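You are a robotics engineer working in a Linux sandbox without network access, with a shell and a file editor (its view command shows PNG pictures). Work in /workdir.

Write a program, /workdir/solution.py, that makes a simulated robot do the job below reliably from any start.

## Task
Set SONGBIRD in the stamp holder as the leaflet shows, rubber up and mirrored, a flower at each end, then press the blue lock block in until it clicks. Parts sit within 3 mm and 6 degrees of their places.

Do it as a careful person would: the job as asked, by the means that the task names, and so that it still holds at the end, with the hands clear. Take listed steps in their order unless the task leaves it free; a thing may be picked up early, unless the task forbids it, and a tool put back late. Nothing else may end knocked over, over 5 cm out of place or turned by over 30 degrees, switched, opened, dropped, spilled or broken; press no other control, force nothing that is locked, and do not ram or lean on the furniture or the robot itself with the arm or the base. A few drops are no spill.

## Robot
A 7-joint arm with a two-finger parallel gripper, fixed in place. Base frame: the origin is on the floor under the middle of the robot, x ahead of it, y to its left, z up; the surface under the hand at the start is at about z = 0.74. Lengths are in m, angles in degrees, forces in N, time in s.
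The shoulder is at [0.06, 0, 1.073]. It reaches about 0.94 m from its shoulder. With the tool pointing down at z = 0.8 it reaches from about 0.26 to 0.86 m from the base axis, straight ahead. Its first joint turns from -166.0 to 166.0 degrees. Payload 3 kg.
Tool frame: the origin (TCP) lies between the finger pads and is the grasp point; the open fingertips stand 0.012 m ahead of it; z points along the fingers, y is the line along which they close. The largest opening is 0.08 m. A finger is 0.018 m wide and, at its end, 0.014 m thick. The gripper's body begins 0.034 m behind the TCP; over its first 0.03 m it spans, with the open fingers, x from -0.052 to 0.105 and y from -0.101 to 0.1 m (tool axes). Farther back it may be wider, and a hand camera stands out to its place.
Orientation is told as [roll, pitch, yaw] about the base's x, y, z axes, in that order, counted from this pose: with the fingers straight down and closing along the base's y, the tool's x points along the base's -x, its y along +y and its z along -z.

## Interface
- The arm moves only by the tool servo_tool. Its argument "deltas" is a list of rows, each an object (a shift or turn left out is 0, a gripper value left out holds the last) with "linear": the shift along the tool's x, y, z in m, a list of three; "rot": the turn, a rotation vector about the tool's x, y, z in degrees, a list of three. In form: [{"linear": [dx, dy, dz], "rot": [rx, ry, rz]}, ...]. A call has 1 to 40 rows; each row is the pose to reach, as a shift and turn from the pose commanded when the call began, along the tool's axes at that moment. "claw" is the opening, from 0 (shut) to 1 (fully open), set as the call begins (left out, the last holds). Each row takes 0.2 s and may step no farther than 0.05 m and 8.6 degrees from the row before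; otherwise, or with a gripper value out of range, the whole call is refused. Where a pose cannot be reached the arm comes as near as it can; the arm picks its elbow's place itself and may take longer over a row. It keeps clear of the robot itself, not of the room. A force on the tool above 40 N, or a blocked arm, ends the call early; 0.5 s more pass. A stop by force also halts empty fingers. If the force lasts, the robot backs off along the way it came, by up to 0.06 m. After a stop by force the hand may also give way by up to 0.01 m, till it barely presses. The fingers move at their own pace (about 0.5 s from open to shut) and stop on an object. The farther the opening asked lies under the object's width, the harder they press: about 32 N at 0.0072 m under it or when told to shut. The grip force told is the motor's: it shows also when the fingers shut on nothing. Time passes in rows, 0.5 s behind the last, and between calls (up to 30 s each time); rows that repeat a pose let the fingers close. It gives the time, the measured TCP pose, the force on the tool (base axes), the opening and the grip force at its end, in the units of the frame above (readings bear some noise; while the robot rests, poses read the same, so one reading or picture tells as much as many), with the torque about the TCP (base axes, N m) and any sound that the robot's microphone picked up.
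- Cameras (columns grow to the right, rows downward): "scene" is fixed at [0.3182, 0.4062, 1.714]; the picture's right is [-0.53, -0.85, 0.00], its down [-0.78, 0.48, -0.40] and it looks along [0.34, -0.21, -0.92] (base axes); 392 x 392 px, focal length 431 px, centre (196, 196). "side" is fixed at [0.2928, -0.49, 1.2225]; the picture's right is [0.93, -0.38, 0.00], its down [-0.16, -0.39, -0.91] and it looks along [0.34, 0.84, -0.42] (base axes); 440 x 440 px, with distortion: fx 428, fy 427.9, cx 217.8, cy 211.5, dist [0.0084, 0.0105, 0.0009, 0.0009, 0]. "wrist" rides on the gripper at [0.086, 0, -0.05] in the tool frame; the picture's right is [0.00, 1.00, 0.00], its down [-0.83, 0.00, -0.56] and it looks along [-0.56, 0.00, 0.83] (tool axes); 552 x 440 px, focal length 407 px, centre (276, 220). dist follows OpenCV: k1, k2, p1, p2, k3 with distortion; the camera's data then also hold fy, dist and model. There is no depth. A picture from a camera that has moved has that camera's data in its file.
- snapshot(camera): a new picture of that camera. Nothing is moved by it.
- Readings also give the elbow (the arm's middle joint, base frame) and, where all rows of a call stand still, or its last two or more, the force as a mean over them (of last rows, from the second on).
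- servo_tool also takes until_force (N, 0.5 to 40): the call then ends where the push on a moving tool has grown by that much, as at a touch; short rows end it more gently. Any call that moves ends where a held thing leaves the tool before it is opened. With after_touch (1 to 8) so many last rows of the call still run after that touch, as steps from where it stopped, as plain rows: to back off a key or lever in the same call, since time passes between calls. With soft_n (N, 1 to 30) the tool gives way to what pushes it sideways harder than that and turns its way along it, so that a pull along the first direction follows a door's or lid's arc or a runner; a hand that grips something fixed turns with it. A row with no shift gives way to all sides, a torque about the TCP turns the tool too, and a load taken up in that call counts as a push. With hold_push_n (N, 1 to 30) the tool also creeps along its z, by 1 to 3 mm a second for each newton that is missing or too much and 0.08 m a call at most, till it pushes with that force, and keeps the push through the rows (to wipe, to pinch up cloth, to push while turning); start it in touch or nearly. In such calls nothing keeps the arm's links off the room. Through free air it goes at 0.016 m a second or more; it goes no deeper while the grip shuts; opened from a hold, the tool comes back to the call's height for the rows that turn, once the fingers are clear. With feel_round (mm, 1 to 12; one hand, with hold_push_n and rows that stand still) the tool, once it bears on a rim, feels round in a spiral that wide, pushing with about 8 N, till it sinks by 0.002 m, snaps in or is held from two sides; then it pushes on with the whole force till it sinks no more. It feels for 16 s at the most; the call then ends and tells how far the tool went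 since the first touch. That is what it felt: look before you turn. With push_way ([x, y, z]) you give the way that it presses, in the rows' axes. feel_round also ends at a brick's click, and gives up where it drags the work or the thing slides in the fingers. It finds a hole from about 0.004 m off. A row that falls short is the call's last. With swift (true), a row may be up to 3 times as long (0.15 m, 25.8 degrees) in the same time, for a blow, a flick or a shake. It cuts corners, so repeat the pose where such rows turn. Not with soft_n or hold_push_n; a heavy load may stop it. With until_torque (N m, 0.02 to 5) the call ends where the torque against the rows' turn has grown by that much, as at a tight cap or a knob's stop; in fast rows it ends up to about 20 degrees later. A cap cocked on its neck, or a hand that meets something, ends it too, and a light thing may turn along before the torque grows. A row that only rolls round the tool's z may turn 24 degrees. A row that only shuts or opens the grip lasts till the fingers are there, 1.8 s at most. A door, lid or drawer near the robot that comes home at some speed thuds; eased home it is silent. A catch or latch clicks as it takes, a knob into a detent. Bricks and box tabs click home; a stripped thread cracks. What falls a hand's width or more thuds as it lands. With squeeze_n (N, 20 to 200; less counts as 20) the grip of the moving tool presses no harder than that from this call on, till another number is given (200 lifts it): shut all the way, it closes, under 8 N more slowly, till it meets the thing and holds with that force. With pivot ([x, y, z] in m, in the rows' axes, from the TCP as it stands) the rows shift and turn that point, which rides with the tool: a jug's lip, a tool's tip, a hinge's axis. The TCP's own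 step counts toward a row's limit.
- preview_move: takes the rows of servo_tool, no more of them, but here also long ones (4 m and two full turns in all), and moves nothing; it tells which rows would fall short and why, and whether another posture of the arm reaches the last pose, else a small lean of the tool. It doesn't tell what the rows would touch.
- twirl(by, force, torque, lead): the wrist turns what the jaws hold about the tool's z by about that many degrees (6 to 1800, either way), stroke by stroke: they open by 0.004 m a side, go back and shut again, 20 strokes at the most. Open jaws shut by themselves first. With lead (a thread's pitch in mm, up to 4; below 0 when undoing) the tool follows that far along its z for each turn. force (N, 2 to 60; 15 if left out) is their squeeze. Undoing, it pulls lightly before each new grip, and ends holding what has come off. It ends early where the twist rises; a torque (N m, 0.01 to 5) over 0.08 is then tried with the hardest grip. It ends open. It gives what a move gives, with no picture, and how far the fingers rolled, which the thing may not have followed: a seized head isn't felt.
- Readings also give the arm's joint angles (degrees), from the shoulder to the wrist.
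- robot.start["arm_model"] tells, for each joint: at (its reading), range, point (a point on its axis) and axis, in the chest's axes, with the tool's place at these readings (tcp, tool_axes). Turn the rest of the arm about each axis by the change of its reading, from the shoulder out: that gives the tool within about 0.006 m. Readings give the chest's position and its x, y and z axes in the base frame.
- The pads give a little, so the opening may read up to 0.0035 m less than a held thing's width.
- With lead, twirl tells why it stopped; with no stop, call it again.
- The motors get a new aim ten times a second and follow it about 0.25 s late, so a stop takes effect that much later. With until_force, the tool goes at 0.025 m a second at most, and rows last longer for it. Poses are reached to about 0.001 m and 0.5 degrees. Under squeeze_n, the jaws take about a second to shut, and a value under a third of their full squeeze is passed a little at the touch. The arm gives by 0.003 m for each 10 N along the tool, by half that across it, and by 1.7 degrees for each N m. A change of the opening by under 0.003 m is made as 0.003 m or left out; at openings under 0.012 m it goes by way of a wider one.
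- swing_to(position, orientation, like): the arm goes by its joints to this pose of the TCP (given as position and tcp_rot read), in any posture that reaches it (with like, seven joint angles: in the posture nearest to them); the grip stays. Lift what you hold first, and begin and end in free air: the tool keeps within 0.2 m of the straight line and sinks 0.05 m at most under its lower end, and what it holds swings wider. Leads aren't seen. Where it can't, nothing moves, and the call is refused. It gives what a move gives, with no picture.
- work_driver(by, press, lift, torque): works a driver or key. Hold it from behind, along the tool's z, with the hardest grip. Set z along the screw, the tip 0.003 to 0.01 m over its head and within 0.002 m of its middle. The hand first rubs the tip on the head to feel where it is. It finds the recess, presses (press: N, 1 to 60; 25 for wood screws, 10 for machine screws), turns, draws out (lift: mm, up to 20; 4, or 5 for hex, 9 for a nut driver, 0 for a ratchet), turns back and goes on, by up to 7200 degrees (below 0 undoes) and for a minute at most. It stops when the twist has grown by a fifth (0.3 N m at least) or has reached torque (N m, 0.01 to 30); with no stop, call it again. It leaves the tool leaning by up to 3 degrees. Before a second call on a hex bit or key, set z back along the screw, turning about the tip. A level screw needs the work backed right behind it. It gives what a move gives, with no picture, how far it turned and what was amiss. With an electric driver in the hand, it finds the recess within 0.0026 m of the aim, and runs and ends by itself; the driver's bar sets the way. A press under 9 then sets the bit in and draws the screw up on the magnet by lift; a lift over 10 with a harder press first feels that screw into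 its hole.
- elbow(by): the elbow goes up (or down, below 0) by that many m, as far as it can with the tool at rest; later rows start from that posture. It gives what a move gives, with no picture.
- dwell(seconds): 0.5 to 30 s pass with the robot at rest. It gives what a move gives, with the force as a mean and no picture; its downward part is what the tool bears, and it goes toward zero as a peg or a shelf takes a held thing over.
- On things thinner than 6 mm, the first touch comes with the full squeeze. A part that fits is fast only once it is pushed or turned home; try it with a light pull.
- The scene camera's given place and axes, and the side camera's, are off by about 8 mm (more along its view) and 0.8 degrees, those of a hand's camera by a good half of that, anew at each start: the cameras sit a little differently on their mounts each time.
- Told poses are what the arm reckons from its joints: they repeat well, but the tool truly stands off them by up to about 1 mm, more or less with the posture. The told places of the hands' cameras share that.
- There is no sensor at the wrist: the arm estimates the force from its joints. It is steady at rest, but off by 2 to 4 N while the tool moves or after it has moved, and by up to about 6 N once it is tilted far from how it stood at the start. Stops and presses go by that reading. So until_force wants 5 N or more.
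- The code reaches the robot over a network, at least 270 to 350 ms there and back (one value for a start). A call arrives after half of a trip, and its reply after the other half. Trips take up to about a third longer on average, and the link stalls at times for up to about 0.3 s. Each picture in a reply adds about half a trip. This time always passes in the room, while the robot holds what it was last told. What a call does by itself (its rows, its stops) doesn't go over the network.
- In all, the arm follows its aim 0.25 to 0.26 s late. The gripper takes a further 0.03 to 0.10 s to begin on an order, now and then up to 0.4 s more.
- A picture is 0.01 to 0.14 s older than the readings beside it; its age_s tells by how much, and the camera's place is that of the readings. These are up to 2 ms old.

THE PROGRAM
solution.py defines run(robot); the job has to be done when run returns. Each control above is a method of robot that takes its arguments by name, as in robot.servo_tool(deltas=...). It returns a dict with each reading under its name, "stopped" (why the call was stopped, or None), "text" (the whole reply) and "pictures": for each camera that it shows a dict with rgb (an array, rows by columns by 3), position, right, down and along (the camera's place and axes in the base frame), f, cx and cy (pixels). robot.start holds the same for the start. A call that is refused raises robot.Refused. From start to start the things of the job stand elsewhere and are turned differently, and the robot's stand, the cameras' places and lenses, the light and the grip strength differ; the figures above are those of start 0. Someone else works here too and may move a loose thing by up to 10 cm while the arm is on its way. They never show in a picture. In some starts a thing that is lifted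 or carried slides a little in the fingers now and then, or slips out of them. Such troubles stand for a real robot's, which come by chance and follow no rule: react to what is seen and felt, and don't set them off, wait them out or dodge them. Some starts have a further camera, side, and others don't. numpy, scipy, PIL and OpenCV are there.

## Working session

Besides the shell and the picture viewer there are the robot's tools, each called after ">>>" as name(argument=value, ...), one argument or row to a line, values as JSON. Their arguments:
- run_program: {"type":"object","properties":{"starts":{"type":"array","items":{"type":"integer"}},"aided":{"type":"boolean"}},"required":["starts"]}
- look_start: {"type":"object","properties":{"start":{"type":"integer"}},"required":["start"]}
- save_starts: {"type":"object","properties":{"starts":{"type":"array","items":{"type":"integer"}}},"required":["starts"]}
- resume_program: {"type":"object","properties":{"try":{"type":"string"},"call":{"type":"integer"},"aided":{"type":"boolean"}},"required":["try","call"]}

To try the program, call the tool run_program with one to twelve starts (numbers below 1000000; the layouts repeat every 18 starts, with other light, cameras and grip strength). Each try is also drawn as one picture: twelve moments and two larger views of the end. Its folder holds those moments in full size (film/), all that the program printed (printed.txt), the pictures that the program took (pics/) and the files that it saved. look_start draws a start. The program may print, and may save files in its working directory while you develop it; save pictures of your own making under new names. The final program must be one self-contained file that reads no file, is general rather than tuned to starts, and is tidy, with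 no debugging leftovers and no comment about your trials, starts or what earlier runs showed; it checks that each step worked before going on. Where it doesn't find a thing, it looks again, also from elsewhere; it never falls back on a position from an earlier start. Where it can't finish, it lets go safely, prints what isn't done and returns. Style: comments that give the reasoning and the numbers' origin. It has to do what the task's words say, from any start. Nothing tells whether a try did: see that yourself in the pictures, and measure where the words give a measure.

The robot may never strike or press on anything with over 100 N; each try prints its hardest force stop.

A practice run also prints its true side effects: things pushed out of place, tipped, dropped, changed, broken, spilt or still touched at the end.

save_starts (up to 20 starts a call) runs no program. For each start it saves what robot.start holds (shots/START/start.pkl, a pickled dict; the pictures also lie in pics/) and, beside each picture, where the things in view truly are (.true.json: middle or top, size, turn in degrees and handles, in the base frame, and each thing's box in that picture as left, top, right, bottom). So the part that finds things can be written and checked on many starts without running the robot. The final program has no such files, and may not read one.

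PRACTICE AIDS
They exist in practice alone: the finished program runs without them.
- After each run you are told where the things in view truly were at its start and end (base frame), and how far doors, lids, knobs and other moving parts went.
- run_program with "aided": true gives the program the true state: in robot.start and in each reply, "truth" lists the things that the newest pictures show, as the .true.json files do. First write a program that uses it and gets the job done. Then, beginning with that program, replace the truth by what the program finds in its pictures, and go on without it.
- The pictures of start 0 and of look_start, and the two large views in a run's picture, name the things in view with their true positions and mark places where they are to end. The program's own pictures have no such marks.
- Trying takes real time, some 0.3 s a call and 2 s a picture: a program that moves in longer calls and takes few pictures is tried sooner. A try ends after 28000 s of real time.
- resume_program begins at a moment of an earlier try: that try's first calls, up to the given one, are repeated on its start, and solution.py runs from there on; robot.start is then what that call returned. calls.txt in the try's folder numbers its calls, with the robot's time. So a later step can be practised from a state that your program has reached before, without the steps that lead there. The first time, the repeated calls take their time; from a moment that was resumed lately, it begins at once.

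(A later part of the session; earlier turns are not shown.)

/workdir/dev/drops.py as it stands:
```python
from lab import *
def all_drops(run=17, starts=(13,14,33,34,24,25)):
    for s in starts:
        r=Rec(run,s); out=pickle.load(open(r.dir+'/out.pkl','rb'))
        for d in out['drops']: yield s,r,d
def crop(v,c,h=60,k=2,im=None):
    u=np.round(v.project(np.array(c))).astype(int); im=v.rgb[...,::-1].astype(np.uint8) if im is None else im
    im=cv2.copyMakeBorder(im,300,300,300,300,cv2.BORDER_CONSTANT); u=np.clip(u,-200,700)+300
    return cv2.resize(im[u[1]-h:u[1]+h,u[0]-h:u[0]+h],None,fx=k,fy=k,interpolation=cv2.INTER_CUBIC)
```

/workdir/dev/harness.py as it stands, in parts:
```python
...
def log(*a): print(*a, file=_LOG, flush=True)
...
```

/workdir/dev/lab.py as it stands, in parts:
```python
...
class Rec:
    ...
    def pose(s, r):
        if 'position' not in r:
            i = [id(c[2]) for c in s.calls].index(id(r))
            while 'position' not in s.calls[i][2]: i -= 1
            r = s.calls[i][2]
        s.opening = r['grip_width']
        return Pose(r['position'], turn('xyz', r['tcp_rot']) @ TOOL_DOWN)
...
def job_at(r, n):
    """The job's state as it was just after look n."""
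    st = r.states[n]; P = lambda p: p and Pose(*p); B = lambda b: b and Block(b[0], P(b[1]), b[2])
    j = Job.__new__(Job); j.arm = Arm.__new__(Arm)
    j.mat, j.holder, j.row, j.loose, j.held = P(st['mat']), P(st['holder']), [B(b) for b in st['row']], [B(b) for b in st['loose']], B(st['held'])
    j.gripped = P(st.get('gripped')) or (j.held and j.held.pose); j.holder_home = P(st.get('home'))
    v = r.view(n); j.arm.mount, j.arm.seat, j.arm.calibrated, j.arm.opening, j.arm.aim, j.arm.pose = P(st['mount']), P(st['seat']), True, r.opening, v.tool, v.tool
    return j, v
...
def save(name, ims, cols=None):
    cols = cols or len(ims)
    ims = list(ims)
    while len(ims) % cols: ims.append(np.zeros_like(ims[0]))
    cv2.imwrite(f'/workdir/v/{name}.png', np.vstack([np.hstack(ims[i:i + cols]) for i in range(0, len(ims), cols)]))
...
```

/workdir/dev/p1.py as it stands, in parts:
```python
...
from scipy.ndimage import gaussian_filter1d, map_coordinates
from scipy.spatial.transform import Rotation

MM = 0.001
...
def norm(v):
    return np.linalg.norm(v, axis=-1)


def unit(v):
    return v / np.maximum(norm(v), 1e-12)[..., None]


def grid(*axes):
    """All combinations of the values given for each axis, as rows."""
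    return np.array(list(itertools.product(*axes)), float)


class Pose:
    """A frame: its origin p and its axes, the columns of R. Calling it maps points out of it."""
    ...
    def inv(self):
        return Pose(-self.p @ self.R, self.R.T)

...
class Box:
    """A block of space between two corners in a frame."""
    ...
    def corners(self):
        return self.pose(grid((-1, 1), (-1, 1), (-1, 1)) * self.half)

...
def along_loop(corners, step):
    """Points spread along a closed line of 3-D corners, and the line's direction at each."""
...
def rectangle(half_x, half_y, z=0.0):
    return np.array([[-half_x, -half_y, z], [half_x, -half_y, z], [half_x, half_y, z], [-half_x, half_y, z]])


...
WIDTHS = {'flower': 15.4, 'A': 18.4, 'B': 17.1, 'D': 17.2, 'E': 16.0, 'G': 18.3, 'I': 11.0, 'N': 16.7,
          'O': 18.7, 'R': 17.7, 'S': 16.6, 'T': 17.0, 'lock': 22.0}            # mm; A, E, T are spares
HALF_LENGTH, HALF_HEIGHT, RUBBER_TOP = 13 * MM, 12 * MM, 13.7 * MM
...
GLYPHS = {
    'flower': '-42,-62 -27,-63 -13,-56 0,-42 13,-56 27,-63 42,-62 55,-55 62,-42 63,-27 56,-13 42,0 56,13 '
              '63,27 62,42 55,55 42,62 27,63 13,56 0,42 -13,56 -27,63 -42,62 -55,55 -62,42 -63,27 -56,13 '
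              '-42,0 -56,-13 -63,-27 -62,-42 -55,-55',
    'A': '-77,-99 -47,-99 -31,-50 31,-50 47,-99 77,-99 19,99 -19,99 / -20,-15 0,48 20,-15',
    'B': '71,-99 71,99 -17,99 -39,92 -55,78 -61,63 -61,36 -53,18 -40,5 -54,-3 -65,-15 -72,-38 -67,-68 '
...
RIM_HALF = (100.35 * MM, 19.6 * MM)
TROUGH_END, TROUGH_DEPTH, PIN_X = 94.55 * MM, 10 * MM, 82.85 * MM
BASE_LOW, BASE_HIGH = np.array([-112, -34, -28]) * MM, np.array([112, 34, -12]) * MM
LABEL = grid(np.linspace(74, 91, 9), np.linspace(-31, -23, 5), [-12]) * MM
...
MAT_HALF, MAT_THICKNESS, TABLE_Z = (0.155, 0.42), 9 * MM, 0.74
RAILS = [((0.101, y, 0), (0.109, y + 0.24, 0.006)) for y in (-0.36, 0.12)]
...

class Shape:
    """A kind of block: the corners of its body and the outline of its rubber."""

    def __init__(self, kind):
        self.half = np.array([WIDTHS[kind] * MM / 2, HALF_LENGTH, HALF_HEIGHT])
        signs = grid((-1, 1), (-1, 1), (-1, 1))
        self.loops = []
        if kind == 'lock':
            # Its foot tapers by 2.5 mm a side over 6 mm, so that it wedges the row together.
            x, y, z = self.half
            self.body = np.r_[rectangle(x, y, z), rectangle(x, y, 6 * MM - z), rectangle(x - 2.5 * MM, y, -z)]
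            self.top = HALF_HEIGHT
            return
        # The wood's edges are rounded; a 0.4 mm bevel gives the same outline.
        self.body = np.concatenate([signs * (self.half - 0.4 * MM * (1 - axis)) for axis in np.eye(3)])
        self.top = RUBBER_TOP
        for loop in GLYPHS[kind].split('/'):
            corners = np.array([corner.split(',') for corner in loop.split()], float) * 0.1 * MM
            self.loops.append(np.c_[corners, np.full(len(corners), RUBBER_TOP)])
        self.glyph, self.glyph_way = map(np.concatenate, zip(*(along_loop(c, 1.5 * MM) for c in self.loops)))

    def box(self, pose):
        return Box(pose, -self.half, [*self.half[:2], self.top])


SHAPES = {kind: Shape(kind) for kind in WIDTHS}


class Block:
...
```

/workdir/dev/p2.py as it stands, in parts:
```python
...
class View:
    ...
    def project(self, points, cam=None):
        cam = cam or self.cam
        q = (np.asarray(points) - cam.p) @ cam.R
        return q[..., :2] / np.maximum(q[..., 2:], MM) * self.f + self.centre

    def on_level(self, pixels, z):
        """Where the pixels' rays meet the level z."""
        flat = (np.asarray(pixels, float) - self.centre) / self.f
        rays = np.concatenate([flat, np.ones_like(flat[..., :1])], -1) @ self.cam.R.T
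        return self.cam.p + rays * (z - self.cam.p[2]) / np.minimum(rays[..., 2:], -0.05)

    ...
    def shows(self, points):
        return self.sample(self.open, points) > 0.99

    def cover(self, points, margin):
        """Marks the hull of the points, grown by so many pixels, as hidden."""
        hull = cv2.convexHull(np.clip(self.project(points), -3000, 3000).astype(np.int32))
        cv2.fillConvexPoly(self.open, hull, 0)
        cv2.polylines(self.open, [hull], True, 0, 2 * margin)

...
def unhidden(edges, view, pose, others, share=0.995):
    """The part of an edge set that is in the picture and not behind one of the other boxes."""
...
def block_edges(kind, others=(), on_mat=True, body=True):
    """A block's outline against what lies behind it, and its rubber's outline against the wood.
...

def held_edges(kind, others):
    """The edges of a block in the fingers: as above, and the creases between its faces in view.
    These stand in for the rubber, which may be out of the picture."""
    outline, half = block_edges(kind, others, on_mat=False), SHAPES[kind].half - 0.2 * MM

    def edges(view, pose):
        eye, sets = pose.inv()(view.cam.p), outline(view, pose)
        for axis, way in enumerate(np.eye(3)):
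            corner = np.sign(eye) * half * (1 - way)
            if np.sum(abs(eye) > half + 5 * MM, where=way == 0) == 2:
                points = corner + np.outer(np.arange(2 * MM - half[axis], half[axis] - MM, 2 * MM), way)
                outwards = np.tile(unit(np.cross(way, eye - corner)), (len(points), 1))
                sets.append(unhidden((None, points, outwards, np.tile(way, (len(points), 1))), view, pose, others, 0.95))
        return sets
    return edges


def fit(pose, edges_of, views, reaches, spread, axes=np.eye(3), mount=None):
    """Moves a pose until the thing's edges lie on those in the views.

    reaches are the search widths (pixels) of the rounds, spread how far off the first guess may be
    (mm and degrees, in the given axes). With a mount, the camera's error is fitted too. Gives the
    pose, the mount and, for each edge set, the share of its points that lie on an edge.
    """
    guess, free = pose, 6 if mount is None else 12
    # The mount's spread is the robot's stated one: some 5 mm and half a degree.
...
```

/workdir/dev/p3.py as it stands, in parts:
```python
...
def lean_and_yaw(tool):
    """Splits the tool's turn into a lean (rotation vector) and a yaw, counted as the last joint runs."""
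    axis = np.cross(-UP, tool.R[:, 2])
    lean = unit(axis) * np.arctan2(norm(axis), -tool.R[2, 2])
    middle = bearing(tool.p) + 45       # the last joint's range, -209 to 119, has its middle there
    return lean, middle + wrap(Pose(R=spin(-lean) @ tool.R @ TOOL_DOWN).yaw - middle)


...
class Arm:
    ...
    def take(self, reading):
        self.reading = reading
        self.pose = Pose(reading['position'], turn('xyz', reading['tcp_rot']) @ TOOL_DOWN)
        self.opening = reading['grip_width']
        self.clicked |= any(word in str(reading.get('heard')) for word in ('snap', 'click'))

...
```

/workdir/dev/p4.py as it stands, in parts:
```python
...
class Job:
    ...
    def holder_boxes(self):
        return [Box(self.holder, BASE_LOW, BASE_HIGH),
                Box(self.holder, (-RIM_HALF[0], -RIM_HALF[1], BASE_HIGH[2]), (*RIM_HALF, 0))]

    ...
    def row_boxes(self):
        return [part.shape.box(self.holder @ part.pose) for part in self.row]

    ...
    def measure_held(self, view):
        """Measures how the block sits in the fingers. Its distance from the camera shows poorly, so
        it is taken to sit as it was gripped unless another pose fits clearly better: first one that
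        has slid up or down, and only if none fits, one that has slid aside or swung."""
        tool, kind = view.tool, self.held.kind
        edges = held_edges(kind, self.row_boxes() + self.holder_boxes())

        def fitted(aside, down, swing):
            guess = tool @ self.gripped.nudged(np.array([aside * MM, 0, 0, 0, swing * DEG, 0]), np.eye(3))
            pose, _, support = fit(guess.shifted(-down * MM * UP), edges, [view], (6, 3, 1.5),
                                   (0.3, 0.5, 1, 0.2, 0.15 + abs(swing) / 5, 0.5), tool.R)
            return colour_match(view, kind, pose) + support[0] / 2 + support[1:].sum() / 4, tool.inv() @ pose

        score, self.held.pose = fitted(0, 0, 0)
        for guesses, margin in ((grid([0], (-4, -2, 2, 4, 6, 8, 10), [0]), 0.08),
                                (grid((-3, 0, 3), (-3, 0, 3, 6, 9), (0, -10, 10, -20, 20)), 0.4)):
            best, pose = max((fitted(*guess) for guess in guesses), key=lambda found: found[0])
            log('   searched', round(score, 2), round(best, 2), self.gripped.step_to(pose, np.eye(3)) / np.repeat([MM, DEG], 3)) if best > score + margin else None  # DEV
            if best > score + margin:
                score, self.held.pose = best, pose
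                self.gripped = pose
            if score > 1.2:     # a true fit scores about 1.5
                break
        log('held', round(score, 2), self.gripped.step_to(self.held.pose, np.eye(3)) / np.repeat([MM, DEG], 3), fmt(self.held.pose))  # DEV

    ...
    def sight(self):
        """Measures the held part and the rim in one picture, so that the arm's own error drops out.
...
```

View /workdir/v/a.png

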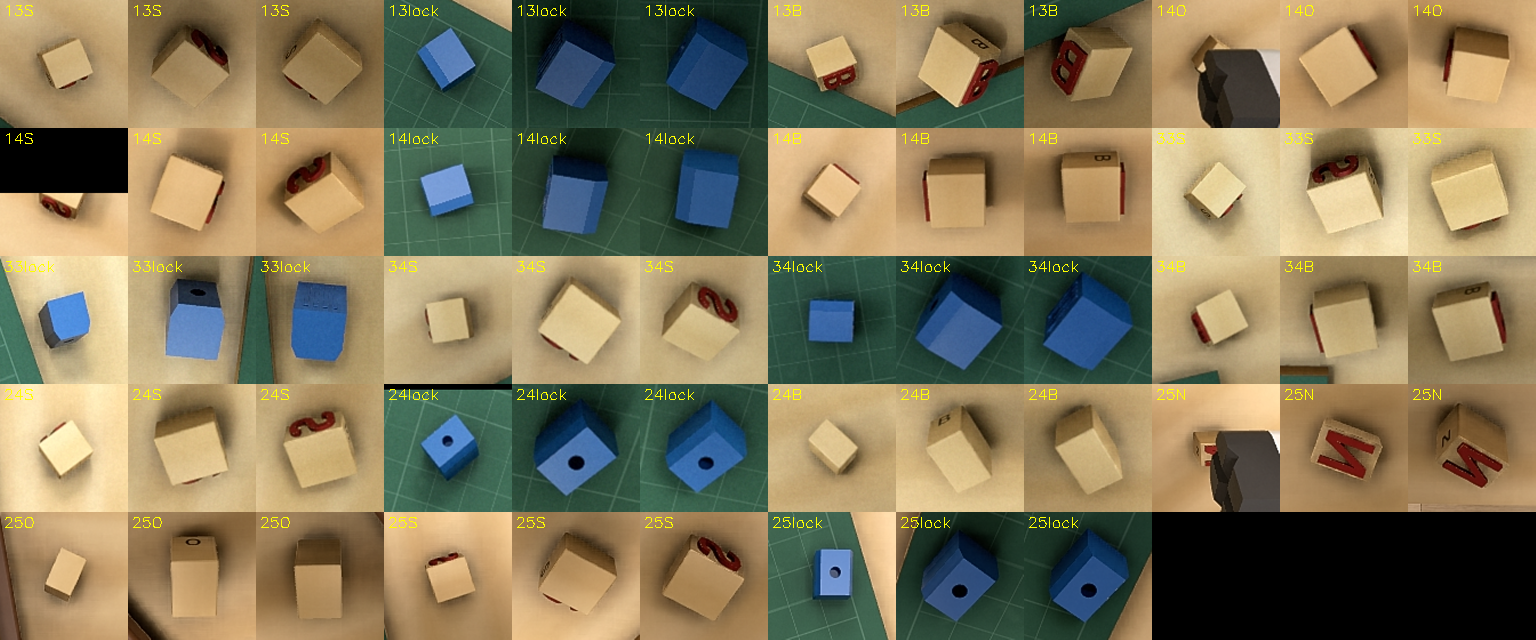

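View /workdir/v/b.png

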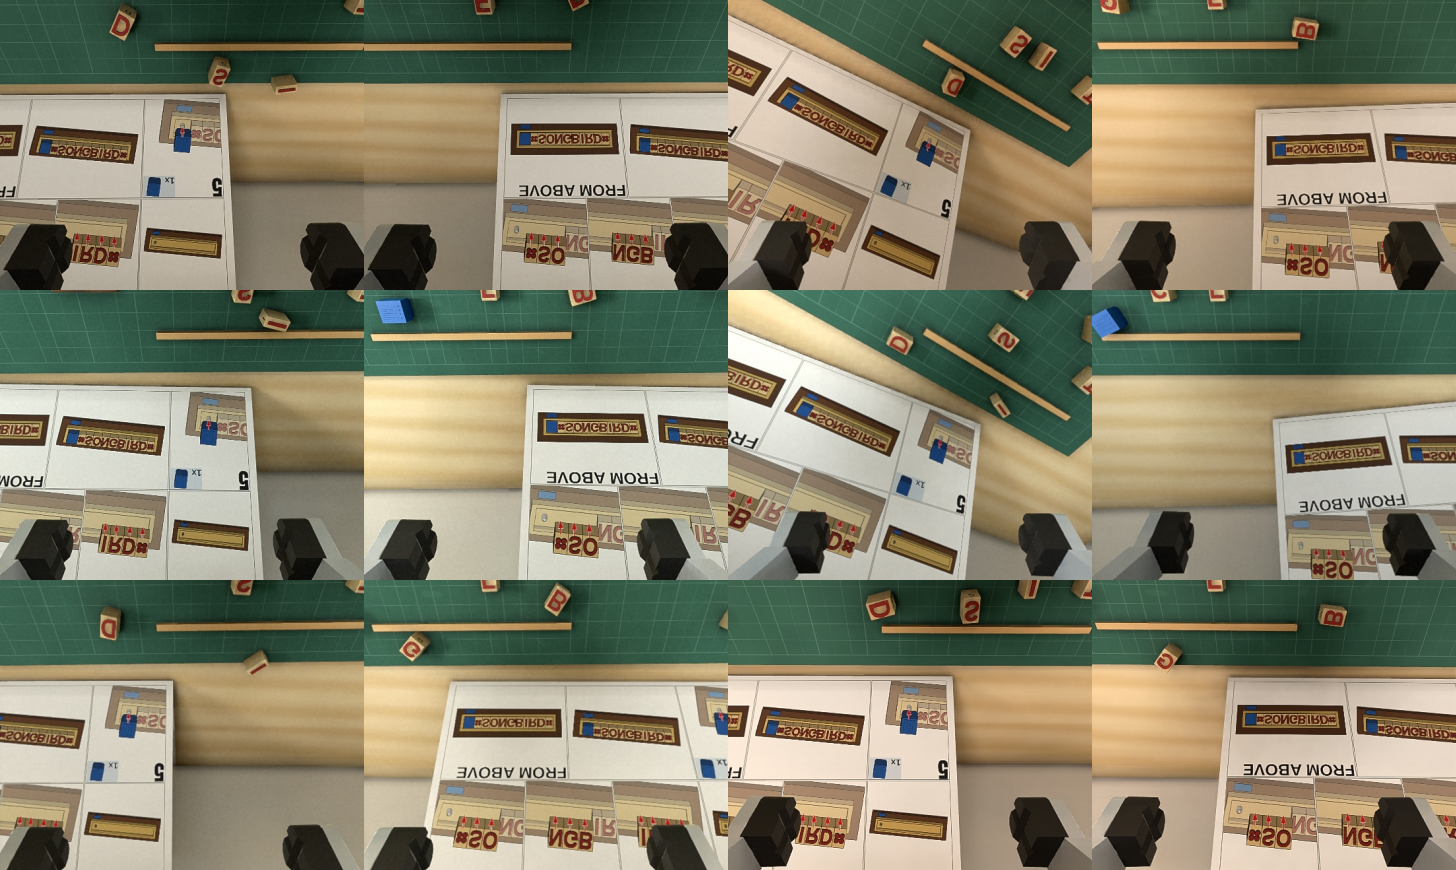

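```bash
cd /workdir/dev; python3 - <<'EOF'
import re
p=open('p1.py').read()
p=p.replace("from scipy.spatial.transform import Rotation","from scipy.spatial import ConvexHull\nfrom scipy.spatial.transform import Rotation")
a=p.index("class Shape:"); b=p.index("SHAPES = {")
p=p[:a]+'''class Shape:
    """A kind of block: the corners and edges of its body and the outline of its rubber."""

    def __init__(self, kind):
        x, y, z = self.half = np.array([WIDTHS[kind] * MM / 2, HALF_LENGTH, HALF_HEIGHT])
        if kind == 'lock':
            # Its foot tapers by 2.5 mm a side over 6 mm, so that it wedges the row together.
            self.body = corners = np.r_[rectangle(x, y, z), rectangle(x, y, 6 * MM - z), rectangle(x - 2.5 * MM, y, -z)]
            self.top, self.loops = HALF_HEIGHT, []
        else:
            # The wood's edges are rounded; a 0.4 mm bevel gives the same outline.
            signs = grid((-1, 1), (-1, 1), (-1, 1))
            self.body = np.concatenate([signs * (self.half - 0.4 * MM * (1 - axis)) for axis in np.eye(3)])
            corners, self.top = signs * (self.half - 0.2 * MM), RUBBER_TOP
            flat = [np.array([xy.split(',') for xy in loop.split()], float) for loop in GLYPHS[kind].split('/')]
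            self.loops = [np.c_[loop * 0.1 * MM, np.full(len(loop), RUBBER_TOP)] for loop in flat]
            self.glyph, self.glyph_way = map(np.concatenate, zip(*(along_loop(c, 1.5 * MM) for c in self.loops)))
        # Each edge as its two ends and the normals of the two faces that meet there.
        hull = ConvexHull(corners)
        normals = hull.equations[:, :3]
        self.edges = np.array([[*corners[np.delete(hull.simplices[i], k)], normals[i], normals[j]]
                               for (i, k), j in np.ndenumerate(hull.neighbors) if i < j and normals[i] @ normals[j] < 0.99])

    def box(self, pose):
        return Box(pose, -self.half, [*self.half[:2], self.top])


'''+p[b:]
open('p1.py','w').write(p)
p=open('p2.py').read()
a=p.index("def held_edges("); b=p.index("def fit(")
p=p[:a]+'''def all_edges(kind, others):
    """The edges of a block in the fingers or tumbled: as above, and the creases between its faces
    in view. These stand in for the rubber, which may be out of sight."""
    outline = block_edges(kind, others, on_mat=False)

    def edges(view, pose):
        eye, sets = pose.inv()(view.cam.p), outline(view, pose)
        for a, b, *normals in SHAPES[kind].edges:
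            if min(normals @ (eye - a)) > 5 * MM:
                way = unit(b - a)
                points = a + np.outer(np.arange(2 * MM, norm(b - a) - MM, 2 * MM), way)
                outwards, ways = (np.tile(v, (len(points), 1)) for v in (unit(np.cross(way, eye - a)), way))
                sets.append(unhidden((None, points, outwards, ways), view, pose, others, 0.95))
        return sets
    return edges


'''+p[b:]
open('p2.py','w').write(p)
p=open('p4.py').read().replace('held_edges','all_edges'); open('p4.py','w').write(p)
EOF
cat > t13.py <<'EOF'
from drops import *
import time
def edge_field(view):
    smooth = np.log(cv2.GaussianBlur(view.rgb, (0, 0), 0.8) + 20)
    gy, gx = np.gradient(smooth, axis=(0, 1))
    field = np.mean((gx + 1j * gy) ** 2, 2)
    return field / (abs(field) + 0.03 ** 2) * view.open
def rough(views, kind, spot, N=3000, sig=2.5):
    shape = SHAPES[kind]
    Rs = Rotation.random(N, random_state=0).as_matrix()
    shifts = grid(*[np.arange(-8, 9, 4)] * 2, np.arange(-12, 13, 4)) * MM
    E = shape.edges[norm(shape.edges[:,0]-shape.edges[:,1])>8*MM]
    a, b, n1, n2 = np.einsum('rij,ekj->krei', Rs, E)
    score = np.zeros((N, len(shifts)), np.float32)
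    for view in views:
        f = edge_field(view); f = (cv2.GaussianBlur(f.real, (0, 0), sig) + 1j * cv2.GaussianBlur(f.imag, (0, 0), sig)).astype(np.complex64)
        h, w = f.shape
        eye = view.cam.p - spot
        seen = np.maximum(np.sum(n1 * (eye - a), -1), np.sum(n2 * (eye - a), -1)) > 0
        ua, ub = view.project(spot + a), view.project(spot + b)
        d = (ub - ua) @ [1, 1j]
        weight = (-np.conj(d ** 2) / np.maximum(abs(d),1e-6) * seen); weight = (weight / np.sqrt(np.sum(abs(weight), 1, keepdims=True))).astype(np.complex64)
        moves = np.round(view.project(spot + shifts) - view.project(spot)).astype(int) @ [1, w]
        for k in (0.15, 0.38, 0.62, 0.85):
            at = np.round(ua + k * (ub - ua)).astype(int) @ [1, w]
            score += np.einsum('re,res->rs', weight, f.ravel().take(at[..., None] + moves, mode='clip')).real
    order = np.argsort(-score.max(1))
    return [(score[i].max(), Pose(spot + shifts[score[i].argmax()], Rs[i])) for i in order[:40]]
if __name__ == '__main__':
  rng = np.random.default_rng(1)
  for s, r, d in all_drops():
    t = d['truth']; c = np.array(t['centre']); views = [r.view(n) for n in d['close']]
    t0 = time.time(); G = rough(views, d['kind'], c + rng.uniform(-1, 1, 3) * [.007, .007, .011]); t1 = time.time()
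    j, _ = job_at(r, d['close'][0]); others = j.row_boxes() + j.holder_boxes()[:1] + [b.box for b in j.loose]
    res = []
    for sc, g in G[:10]:
        p, _, sup = fit(g, block_edges(d['kind'], others, on_mat=False) if 0 else (lambda v, p, e=all_edges(d['kind'], others): [x for x in e(v, p) if x[0] != 'rubber']), views, (8, 5, 3, 1.5), (5, 5, 5, 10, 10, 10))
        res.append((sup.mean(), norm(p.p - c) / MM, p.tilt))
    best = max(res)
    print(s, d['kind'], t['tilt'], f'{t1-t0:.1f} {time.time()-t1:.1f}', 'best %.2f d%.1f t%.0f' % best, ' '.join(f'{x[0]:.2f}' for x in res), ' '.join(f'{norm(g.p-c)/MM:.0f}' for _, g in G[:5]))
EOF
python3 t13.py
```

```text
13 G 52 0.7 0.8 best 0.89 d2.0 t53 0.79 0.79 0.81 0.78 0.81 0.89 0.89 0.78 0.81 0.89 2 2 2 2 2
13 N 90 0.9 0.7 best 0.98 d0.8 t91 0.45 0.98 0.96 0.98 0.96 0.95 0.51 0.98 0.95 0.48 3 3 3 4 3
13 S 90 0.6 0.8 best 0.94 d1.2 t89 0.94 0.94 0.46 0.58 0.57 0.69 0.94 0.54 0.53 0.94 5 3 3 2 5
13 I 90 0.6 0.7 best 0.99 d1.9 t90 0.99 0.99 0.92 0.92 0.45 0.99 0.62 0.49 0.51 0.47 2 2 2 2 2
13 lock 90 0.7 0.7 best 0.86 d1.1 t90 0.86 0.59 0.86 0.62 0.86 0.40 0.42 0.61 0.86 0.62 2 5 2 6 2
13 B 51 0.5 0.7 best 0.93 d1.2 t53 0.66 0.56 0.89 0.70 0.93 0.59 0.57 0.66 0.93 0.93 2 2 2 2 2
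14 G 90 0.5 0.8 best 0.77 d1.6 t90 0.77 0.68 0.76 0.77 0.76 0.49 0.67 0.56 0.65 0.77 3 2 3 3 3
14 N 90 0.5 0.7 best 0.85 d3.2 t91 0.84 0.67 0.66 0.85 0.85 0.85 0.68 0.85 0.60 0.66 5 5 5 5 5
14 O 90 0.5 0.6 best 0.89 d2.9 t89 0.64 0.85 0.58 0.34 0.60 0.84 0.89 0.63 0.89 0.42 4 4 4 8 7
14 S 90 0.5 0.6 best 0.94 d2.4 t90 0.93 0.93 0.93 0.73 0.58 0.94 0.73 0.93 0.93 0.94 4 4 4 4 5
14 I 90 0.5 0.6 best 0.96 d3.8 t90 0.96 0.66 0.96 0.96 0.96 0.61 0.67 0.48 0.61 0.61 5 5 5 5 5
14 lock 90 0.6 0.7 best 0.98 d2.4 t89 0.98 0.98 0.51 0.60 0.70 0.43 0.41 0.60 0.64 0.98 4 4 4 4 4
14 B 90 0.5 0.6 best 0.95 d3.6 t91 0.95 0.60 0.95 0.93 0.57 0.64 0.55 0.90 0.50 0.54 5 6 6 5 5
14 flower 90 0.5 0.6 best 0.90 d4.0 t90 0.81 0.89 0.90 0.90 0.89 0.90 0.89 0.89 0.89 0.80 5 5 5 5 5
33 G 90 0.5 0.8 best 0.92 d1.4 t90 0.57 0.81 0.71 0.92 0.91 0.61 0.55 0.92 0.47 0.70 2 3 3 2 2
33 O 62 0.5 0.7 best 0.91 d1.2 t63 0.60 0.90 0.91 0.90 0.62 0.60 0.59 0.65 0.57 0.91 2 2 2 2 2
33 S 90 0.5 0.8 best 0.86 d1.5 t89 0.85 0.86 0.85 0.86 0.50 0.86 0.85 0.56 0.59 0.56 1 1 1 5 1
33 I 90 0.6 0.6 best 1.00 d0.6 t89 0.98 0.45 1.00 1.00 0.46 0.98 0.98 1.00 0.45 1.00 1 3 1 1 3
33 lock 90 0.6 0.8 best 0.88 d0.9 t90 0.59 0.88 0.88 0.88 0.60 0.88 0.39 0.88 0.36 0.36 2 2 5 2 2
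33 flower 90 0.5 0.7 best 0.90 d2.1 t91 0.89 0.89 0.89 0.90 0.85 0.89 0.89 0.38 0.89 0.85 2 2 2 2 2
34 G 90 0.5 0.6 best 0.96 d1.2 t91 0.94 0.46 0.93 0.96 0.93 0.93 0.90 0.92 0.51 0.92 2 2 2 2 2
34 N 90 0.5 0.8 best 0.82 d1.2 t90 0.81 0.66 0.82 0.69 0.64 0.82 0.70 0.77 0.66 0.82 1 3 1 3 1
34 S 90 0.6 0.7 best 0.90 d1.4 t90 0.90 0.51 0.90 0.89 0.88 0.50 0.55 0.49 0.90 0.89 2 2 2 2 2
34 lock 90 0.6 0.8 best 0.79 d1.0 t90 0.78 0.54 0.49 0.50 0.49 0.79 0.79 0.56 0.51 0.50 2 2 3 3 3
34 B 90 0.6 0.7 best 0.85 d1.0 t90 0.72 0.70 0.59 0.71 0.57 0.85 0.83 0.83 0.61 0.74 3 3 3 7 4
34 flower 90 0.5 0.6 best 0.90 d1.4 t90 0.59 0.61 0.70 0.90 0.88 0.59 0.61 0.67 0.90 0.73 2 2 2 2 2
24 G 180 0.6 0.7 best 0.95 d0.7 t179 0.95 0.95 0.69 0.62 0.55 0.95 0.95 0.46 0.59 0.51 2 2 2 5 2
24 N 66 0.5 0.6 best 0.95 d1.1 t68 0.95 0.94 0.95 0.94 0.94 0.94 0.80 0.95 0.95 0.95 2 2 2 2 2
24 O 90 0.5 0.8 best 0.88 d1.6 t90 0.87 0.88 0.42 0.40 0.87 0.50 0.42 0.88 0.49 0.88 2 2 2 2 2
24 S 90 0.5 0.7 best 0.83 d1.3 t90 0.80 0.80 0.81 0.81 0.80 0.55 0.83 0.49 0.53 0.55 5 2 2 2 2
24 lock 180 0.6 0.8 best 0.94 d0.7 t180 0.94 0.43 0.44 0.94 0.50 0.94 0.94 0.94 0.58 0.55 2 3 3 3 6
24 B 180 0.6 0.7 best 0.92 d0.5 t179 0.92 0.92 0.92 0.67 0.92 0.74 0.92 0.64 0.73 0.92 2 3 2 2 2
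24 flower 90 0.6 0.6 best 0.88 d1.7 t90 0.88 0.88 0.88 0.88 0.88 0.88 0.88 0.88 0.43 0.88 4 3 4 3 3
25 N 0 0.5 0.7 best 0.85 d1.5 t178 0.74 0.74 0.68 0.67 0.73 0.75 0.60 0.85 0.51 0.73 6 4 3 3 3
25 O 180 0.6 0.6 best 0.95 d0.8 t180 0.95 0.73 0.94 0.67 0.46 0.94 0.68 0.60 0.94 0.74 4 2 4 4 4
25 S 90 0.5 0.7 best 0.84 d1.1 t91 0.52 0.40 0.55 0.84 0.55 0.84 0.60 0.84 0.83 0.45 4 4 4 4 7
25 I 90 0.5 0.7 best 0.87 d1.2 t91 0.53 0.53 0.86 0.87 0.48 0.54 0.51 0.45 0.53 0.87 2 2 2 2 2
25 lock 180 0.6 0.8 best 0.95 d0.3 t180 0.58 0.51 0.65 0.70 0.61 0.95 0.52 0.39 0.95 0.95 3 3 3 3 7
```

```bash
cd /workdir/dev; for s in 14 13; do grep "^calibrate\|^mat\|^scan" /workdir/runs/017_start$s/log.txt | head -16 | cut -c1-220; done; grep "^held\|searched\|offset" /workdir/runs/017_start14/log.txt | head -30 | cut -c1-150
```

```text
calibrate [547.4 157.8 776.4 y124.3 t0.4] [-2.62  1.18 -0.65 -0.04 -0.23 -0.05] [1. 1.]
calibrate [547.8 157.8 777.6 y124.1 t0.1] [-1.43  3.69 -0.91  0.31 -0.44  0.01] [1. 1. 1.]
calibrate [548.0 157.7 777.3 y123.9 t0.4] [-0.64  3.42 -0.62  0.23 -0.61  0.22] [1.   1.   1.   0.98]
calibrate [548.1 157.6 777.5 y123.9 t0.4] [-0.51  3.52 -0.8   0.24 -0.66  0.26] [1.   1.   1.   0.98 1.  ]
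calibrate [548.1 157.5 777.5 y123.9 t0.3] [-0.45  3.48 -0.8   0.23 -0.67  0.26] [1.   1.   1.   0.98 1.   0.96]
calibrate [548.2 157.5 777.6 y123.8 t0.3] [-0.11  3.63 -0.99  0.24 -0.75  0.29] [1.   1.   1.   0.98 1.   0.96 1.  ]
mat [663.1 176.3 749.6 y-1.6 t0.0]
scan N?(0.9,-0.1,0.7,179)
scan 
scan 
scan B(2.1,-1.2,0.7,-1) N?(2.1,0.5,0.7,179)
scan 
scan 
scan N?(1.6,-0.3,0.7,180)
scan flower(0.8,-0.2,0.7,0) R(1.3,0.6,0.7,0) G(0.6,0.1,0.7,-0) O?(1.2,0.9,0.7,0) E[709.0 -34.5 761.7 y-90.3 t0.0] lock(1.1,-1.4,1.6,179)
scan O?(0.3,0.3,0.7,-0) R(1.3,0.6,0.7,0) B(1.2,0.3,0.7,-0)
calibrate [446.0 434.8 781.6 y-37.6 t0.7] [ 0.49  6.52  2.43 -0.23 -0.    0.05] [1. 1.]
calibrate [446.3 433.4 778.0 y-37.7 t0.7] [-0.72  5.28  6.38 -0.25 -0.01  0.14] [1. 1. 1.]
calibrate [446.2 432.7 777.3 y-37.4 t0.2] [-2.03  5.46  7.21 -0.13  0.17 -0.08] [1. 1. 1. 1.]
calibrate [446.2 433.0 777.1 y-37.2 t0.1] [-1.85  5.34  7.49 -0.19  0.2  -0.35] [1. 1. 1. 1. 1.]
calibrate [446.2 432.8 777.1 y-37.4 t0.1] [-1.67  5.35  7.43 -0.16  0.12 -0.07] [1. 1. 1. 1. 1. 1.]
calibrate [446.3 432.8 777.0 y-37.5 t0.1] [-1.46  5.24  7.39 -0.17  0.06  0.01] [1. 1. 1. 1. 1. 1. 1.]
mat [531.2 487.5 749.0 y45.0 t0.0]
scan A[351.2 627.4 761.1 y-44.3 t0.0] N?(-0.1,-0.4,0.1,180) D(-0.0,0.2,0.1,1)
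scan N?(-0.2,-0.2,0.1,-179)
scan N?(-0.2,-0.2,0.1,-179)
scan N?(-0.2,-0.2,0.1,-179) D(0.0,1.0,0.1,0)
scan N?(0.2,-0.1,0.1,-179)
scan N?(-0.1,-0.3,0.1,-179)
scan N?(-0.2,-0.6,0.1,-180)
scan I?(0.6,0.0,0.1,-0) A[353.0 626.9 761.1 y-44.8 t0.0] T[334.8 758.3 761.1 y-48.8 t0.0] flower(0.3,-0.8,0.1,-179)
scan S?(-0.4,-0.9,0.1,1) N?(0.4,-1.1,0.1,-180) D(0.5,-0.2,0.1,0)
held 1.75 [ 0.01  0.17 -0.53  0.   -0.06  0.25] [2.4 0.2 12.8 y-179.9 t179.8]
held 1.66 [ 0.02  0.21 -0.93 -0.01  0.02  0.21] [2.5 0.2 12.4 y-179.9 t179.8]
offset [ 0.16  0.95 35.69]
held 1.66 [ 0.01  0.18 -0.89  0.    0.02  0.19] [2.4 0.2 12.4 y-179.9 t179.8]
offset [ 1.42  0.67 29.91]
held 1.62 [-0.07  0.27 -0.72 -0.    0.02 -0.03] [2.4 0.3 12.6 y179.9 t179.8]
offset [1.66 0.07 0.32]
held 1.59 [ 0.4   0.22 -1.39 -0.07 -0.11  0.02] [4.4 0.2 9.3 y89.9 t160.1]
held 1.68 [ 0.25  0.27 -1.4  -0.05 -0.12 -0.06] [4.2 0.3 9.3 y89.8 t160.1]
held 1.69 [ 0.57  0.24 -0.8   0.05 -0.    0.  ] [-0.9 0.2 12.8 y0.0 t179.7]
held 1.61 [ 0.57  0.24 -0.85  0.06  0.03 -0.07] [-0.9 0.2 12.7 y-0.1 t179.7]
offset [129.7   -1.26  36.18]
held 1.67 [ 0.56  0.21 -0.82  0.06 -0.    0.01] [-0.9 0.2 12.8 y0.0 t179.7]
offset [ 1.95  0.49 30.45]
held 1.44 [ 0.06  0.25 -0.67  0.04  0.03  0.07] [-1.4 0.3 12.9 y0.1 t179.7]
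offset [ 1.19 -0.2   0.35]
held 1.79 [ 0.28  0.23 -0.55 -0.03 -0.06  0.07] [-0.9 0.2 12.6 y0.0 t179.8]
held 1.69 [ 0.11  0.28 -0.4  -0.03 -0.08  0.15] [-1.1 0.3 12.7 y0.1 t179.8]
offset [112.29  -1.02  36.09]
held 1.66 [ 0.2   0.28 -0.42 -0.02 -0.07  0.13] [-1.0 0.3 12.7 y0.1 t179.8]
offset [ 2.95  0.57 31.02]
held 1.63 [ 0.03  0.27 -0.26  0.01 -0.08  0.09] [-1.2 0.3 12.8 y0.1 t179.8]
offset [2.87 0.17 0.43]
held 1.86 [ 0.13  0.32 -0.77  0.01 -0.01  0.08] [-0.4 0.3 7.9 y-0.0 t179.9]
   searched 1.55 1.63 [-0.43  0.28  2.45  0.06 -0.05 -0.12]
held 1.63 [0. 0. 0. 0. 0. 0.] [-0.7 0.3 11.8 y-90.2 t179.9]
held 1.6 [-0.34  0.25  1.58  0.04  0.02 -0.28] [-0.7 0.2 11.4 y89.8 t179.8]
   searched 1.0 1.48 [-0.72  0.09  2.97  0.03  0.02 -0.02]
held 1.48 [0. 0. 0. 0. 0. 0.] [-0.3 0.1 12.6 y0.2 t179.6]
   searched 0.68 1.49 [ 0.15 -0.18  3.    0.02  0.   -0.05]
```

```bash
cd /workdir/dev; cat > t14.py <<'EOF'
from t13 import *
for s, r, d in all_drops(17,(14,13)):
    t = d['truth']; c = np.array(t['centre']); views = [r.view(n) for n in d['close']]
    G = rough(views, d['kind'], c); j, _ = job_at(r, d['close'][0]); others = j.row_boxes() + j.holder_boxes()[:1] + [b.box for b in j.loose]
    E=(lambda v, p, e=all_edges(d['kind'], others): [x for x in e(v, p) if x[0] != 'rubber'])
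    res=[fit(g,E,views,(8,5,3,1.5),(5,5,5,10,10,10)) for _,g in G[:8]]
    p,_,sup=max(res,key=lambda x:x[2].mean())
    print(s,d['kind'],(p.p-c)/MM, '%.1f'%p.tilt, [np.round(r.calls[n-2][2]['joint angles'][2]) for n in d['close']], [round(lean_and_yaw(v.tool)[1]) for v in views])
EOF
python3 t14.py; grep -B3 "^calibrate" /workdir/runs/017_start14/log.txt | grep move | sed -e 's/F \[[^]]*\]//' | cut -c1-200
```

```text
14 G [ 1.41 -0.83  0.19] 89.7 [np.float64(-1.0), np.float64(14.0), np.float64(28.0), np.float64(37.0)] [-35, 55, 145, 200]
14 N [-0.18 -2.66 -1.72] 88.9 [np.float64(102.0), np.float64(111.0), np.float64(128.0), np.float64(137.0)] [-43, 47, 137, 192]
14 O [ 0.27 -2.76 -0.91] 89.4 [np.float64(86.0), np.float64(88.0), np.float64(53.0), np.float64(53.0)] [-14, 61, 212, 207]
14 S [-2.03 -0.55 -0.88] 91.2 [np.float64(88.0), np.float64(91.0), np.float64(67.0), np.float64(66.0)] [-66, 9, 144, 154]
14 I [-0.66 -2.21 -3.  ] 90.5 [np.float64(111.0), np.float64(119.0), np.float64(130.0), np.float64(137.0)] [-20, 70, 161, 215]
14 lock [-0.25 -1.97 -1.26] 89.4 [np.float64(94.0), np.float64(97.0), np.float64(104.0), np.float64(112.0)] [-69, 21, 111, 166]
14 B [ 0.83 -1.37 -3.18] 91.1 [np.float64(105.0), np.float64(111.0), np.float64(122.0), np.float64(130.0)] [-9, 81, 171, 226]
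14 flower [-1.18 -3.03 -2.29] 89.7 [np.float64(100.0), np.float64(105.0), np.float64(114.0), np.float64(120.0)] [-69, 21, 111, 166]
13 G [ 0.27 -1.59 -1.17] 127.5 [np.float64(6.0), np.float64(18.0), np.float64(28.0), np.float64(38.0)] [-9, 80, 170, 225]
13 N [-0.06 -0.79  0.16] 91.2 [np.float64(1.0), np.float64(13.0), np.float64(26.0), np.float64(36.0)] [5, 95, 185, 240]
13 S [ 0.3  -1.11 -0.32] 89.2 [np.float64(-8.0), np.float64(-1.0), np.float64(4.0), np.float64(11.0)] [-32, 58, 148, 203]
13 I [ 1.34 -1.39  0.23] 89.9 [np.float64(24.0), np.float64(39.0), np.float64(52.0), np.float64(58.0)] [7, 97, 187, 242]
13 lock [-0.15 -1.12 -0.17] 89.8 [np.float64(-28.0), np.float64(-13.0), np.float64(2.0), np.float64(11.0)] [-43, 47, 137, 192]
13 B [ 0.5  -0.75 -0.82] 53.0 [np.float64(13.0), np.float64(29.0), np.float64(42.0), np.float64(50.0)] [21, 111, 201, 256]
   move [523.8 188.2 946.1 y128.4 t180.0]  err [-0.38  0.05  0.22  0.    0.    0.03] t 8.7  w 0.0799 J [ 33   2 -11 136   1  42  73]  
   move [601.6 146.3 941.1 y167.9 t150.0]  err [-0.61 -0.06  0.29  0.27  0.04  0.11] t 12.3  w 0.0799 J [ 20  27 -11  98  16  84  16]  
   move [520.6 136.5 947.8 y-142.1 t180.0]  err [ 0.49  0.16  0.18  0.06 -0.08 -0.12] t 16.2  w 0.0799 J [ 23  -1  -7 140   0  41 -21]  
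   move [549.8 213.2 941.8 y-92.1 t150.0]  err [ 0.51 -0.19 -0.01 -0.2   0.09  0.04] t 20.1  w 0.0799 J [ 31  16   0 116 -27  68 -42]  
   move [573.1 134.5 947.8 y-42.1 t180.0]  err [ 0.22 -0.62 -0.29 -0.01  0.14 -0.09] t 24.2  w 0.0799 J [  12    7    2  130    0   44 -123]  
   move [496.4 178.2 942.0 y-22.1 t150.0]  err [ 0.45 -0.26  0.01 -0.16 -0.15 -0.04] t 27.5  w 0.0799 J [ 15  -5   7 150 -59  24 -82]  
```

```bash
cd /workdir/dev; cat > t15.py <<'EOF'
from t13 import *
def cover_line(view, loop, margin):
    cv2.polylines(view.open, [np.round(np.clip(view.project(loop), -3000, 3000)).astype(np.int32)], True, 0, 2 * margin)
def strays(j, view):
    keep = view.open.copy()
    edges = abs(edge_field(view)) > 0.6
    for box in [b.box for b in j.loose] + j.row_boxes() + [Box(j.mat, *rail) for rail in RAILS]:
        view.cover(box.corners(), 4)
    view.cover(j.holder(LABEL), 5); view.cover(j.holder(grid([PIN_X], [0], (0, -TROUGH_DEPTH))), 7)
    for half, zs in (((TROUGH_END, 13.45 * MM), (0, -TROUGH_DEPTH)), (RIM_HALF, (0, BASE_HIGH[2])), (BASE_HIGH[:2], (BASE_HIGH[2], BASE_LOW[2]))):
        for z in zs: cover_line(view, j.holder(rectangle(*half, z)), 3)
    for z in (0, -MAT_THICKNESS):
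        cover_line(view, np.concatenate([along_loop(j.mat(rectangle(*MAT_HALF, z)), 0.02)[0]]), 5)
    view.cover(j.mat(grid((0.168, 0.3), (-0.5, 0.5), [-0.009])), 1)
    green = cv2.dilate(view.green.astype(np.uint8), np.ones((2,2),np.uint8))
    mask = edges & (view.open > 0) & ~cv2.erode(view.green.astype(np.uint8), np.ones((3, 3), np.uint8)).astype(bool)
    size = 12 * MM * view.f / (view.cam.p[2] - j.mat.p[2])
    dens = cv2.GaussianBlur(mask.astype(np.float32), (0, 0), size) / (cv2.GaussianBlur(view.open.astype(np.float32), (0, 0), size) + 0.2)
    peaks = np.argwhere((dens == cv2.dilate(dens, np.ones((31, 31), np.uint8))) & (dens > 0.02))
    out = sorted([(dens[y, x], (x, y)) for y, x in peaks], reverse=True)
    im = view.rgb[..., ::-1].astype(np.uint8).copy(); im[view.open == 0] //= 2; im[mask] = (255, 0, 255)
    view.open = keep
    return out, im
if __name__ == '__main__':
  ims = []; prev = {}
  for s, r, d in all_drops():
    t = d['truth']; c = np.array(t['centre']); j, v = job_at(r, d['wide'])
    T = [np.array(x['centre']) for x in r.calls[d['wide'] - 1][2]['truth'] if 'block' in x['name']]
    out, im = strays(j, v)
    res = []
    for sc, uv in out:
        e = norm(v.on_level(uv, c[2]) - c) / MM; other = min(norm(v.on_level(uv, x[2]) - x) for x in T) / MM
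        res.append(f'{sc:.2f}:' + (f'HIT{e:.0f}' if e < 16 else 'blk' if other < 18 else 'FALSE'))
        cv2.circle(im, tuple(int(x) for x in uv), 14, (0, 255, 0) if e < 16 else (0, 0, 255), 1)
    print(s, d['kind'], v.shows(c[None]), ' '.join(res))
    if (s, d['kind']) in [(13,'G'),(14,'N'),(33,'G'),(33,'O'),(24,'N'),(34,'S')]: ims.append(im)
  save('a', ims, 3)
EOF
python3 t15.py
```

```text
13 G [ True] 0.35:HIT7 0.11:blk 0.03:FALSE 0.03:FALSE 0.03:FALSE
13 N [ True] 0.45:blk 0.23:HIT7 0.08:blk 0.05:FALSE 0.03:FALSE 0.02:FALSE
13 S [ True] 0.39:blk 0.34:FALSE 0.20:HIT8
13 I [ True] 0.25:FALSE 0.21:blk 0.18:HIT7 0.09:FALSE 0.09:FALSE 0.04:FALSE 0.04:FALSE 0.02:FALSE
13 lock [ True] 0.38:blk 0.29:FALSE 0.24:blk 0.18:HIT5 0.03:FALSE 0.03:FALSE
13 B [ True] 0.28:HIT11 0.25:blk 0.24:blk 0.13:FALSE 0.08:FALSE 0.03:FALSE
14 G [ True] 0.25:HIT3 0.05:FALSE 0.04:FALSE 0.02:FALSE 0.02:FALSE
14 N [ True] 0.22:blk 0.21:HIT13 0.13:FALSE 0.12:FALSE 0.09:FALSE 0.05:FALSE 0.04:blk 0.04:blk 0.03:FALSE
14 O [False] 0.28:blk 0.23:blk 0.20:HIT11 0.16:FALSE 0.15:FALSE 0.14:FALSE 0.10:FALSE
14 S [False] 0.45:HIT2 0.27:FALSE 0.20:FALSE 0.05:FALSE 0.03:FALSE
14 I [ True] 0.40:FALSE 0.29:blk 0.19:HIT11 0.17:blk 0.07:blk 0.02:FALSE
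14 lock [ True] 0.17:HIT4 0.17:FALSE 0.06:FALSE 0.04:FALSE 0.04:FALSE 0.03:FALSE
14 B [ True] 0.27:HIT12 0.21:blk 0.20:blk 0.11:FALSE 0.02:FALSE
14 flower [ True] 0.25:HIT2 0.25:FALSE 0.19:blk 0.16:FALSE 0.04:FALSE
33 G [ True] 0.21:HIT11 0.16:FALSE 0.06:FALSE 0.04:FALSE 0.04:FALSE 0.02:FALSE
33 O [ True] 0.36:HIT13 0.26:blk 0.21:FALSE 0.09:FALSE 0.04:FALSE 0.02:FALSE
33 S [ True] 0.26:HIT13 0.03:FALSE
33 I [ True] 0.19:FALSE 0.19:FALSE 0.17:FALSE 0.16:HIT3
33 lock [ True] 0.28:HIT11
33 flower [ True] 0.24:FALSE 0.20:HIT8 0.17:blk 0.14:FALSE 0.14:FALSE
34 G [ True] 0.23:FALSE 0.21:HIT7 0.07:blk 0.06:FALSE
34 N [ True] 0.24:blk 0.22:HIT7 0.11:FALSE 0.09:FALSE 0.02:FALSE
34 S [ True] 0.27:FALSE 0.22:HIT11 0.04:FALSE 0.04:FALSE 0.03:FALSE
34 lock [ True] 0.27:FALSE 0.24:blk 0.17:HIT4 0.02:FALSE
34 B [ True] 0.31:FALSE 0.28:HIT12 0.08:FALSE 0.07:FALSE 0.04:FALSE 0.03:FALSE
34 flower [ True] 0.32:blk 0.26:HIT5 0.17:FALSE 0.10:FALSE 0.10:blk 0.08:FALSE 0.08:FALSE 0.06:FALSE
24 G [ True] 0.23:HIT6 0.06:FALSE 0.03:FALSE
24 N [ True] 0.28:blk 0.26:FALSE 0.19:HIT10 0.19:HIT14 0.05:FALSE 0.03:FALSE 0.02:FALSE
24 O [ True] 0.26:blk 0.22:blk 0.21:HIT10 0.05:blk 0.04:FALSE 0.04:FALSE 0.04:FALSE 0.03:blk
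24 S [ True] 0.20:HIT10 0.15:FALSE
24 lock [ True] 0.30:HIT5 0.25:blk
24 B [ True] 0.27:FALSE 0.26:blk 0.24:HIT11 0.19:FALSE
24 flower [ True] 0.20:FALSE 0.16:HIT4 0.06:blk 0.05:FALSE
25 N [False] 0.26:HIT7 0.20:FALSE 0.12:FALSE 0.12:FALSE 0.09:FALSE 0.09:FALSE 0.08:FALSE 0.07:FALSE 0.07:FALSE 0.06:FALSE 0.05:FALSE
25 O [ True] 0.24:HIT9 0.23:FALSE 0.23:FALSE 0.18:FALSE 0.16:FALSE 0.02:FALSE 0.02:FALSE
25 S [ True] 0.21:HIT6 0.12:FALSE 0.04:FALSE 0.03:FALSE 0.03:FALSE 0.03:FALSE
25 I [ True] 0.30:blk 0.17:HIT4 0.09:FALSE
25 lock [ True] 0.27:blk 0.25:HIT1 0.09:FALSE 0.04:FALSE
```

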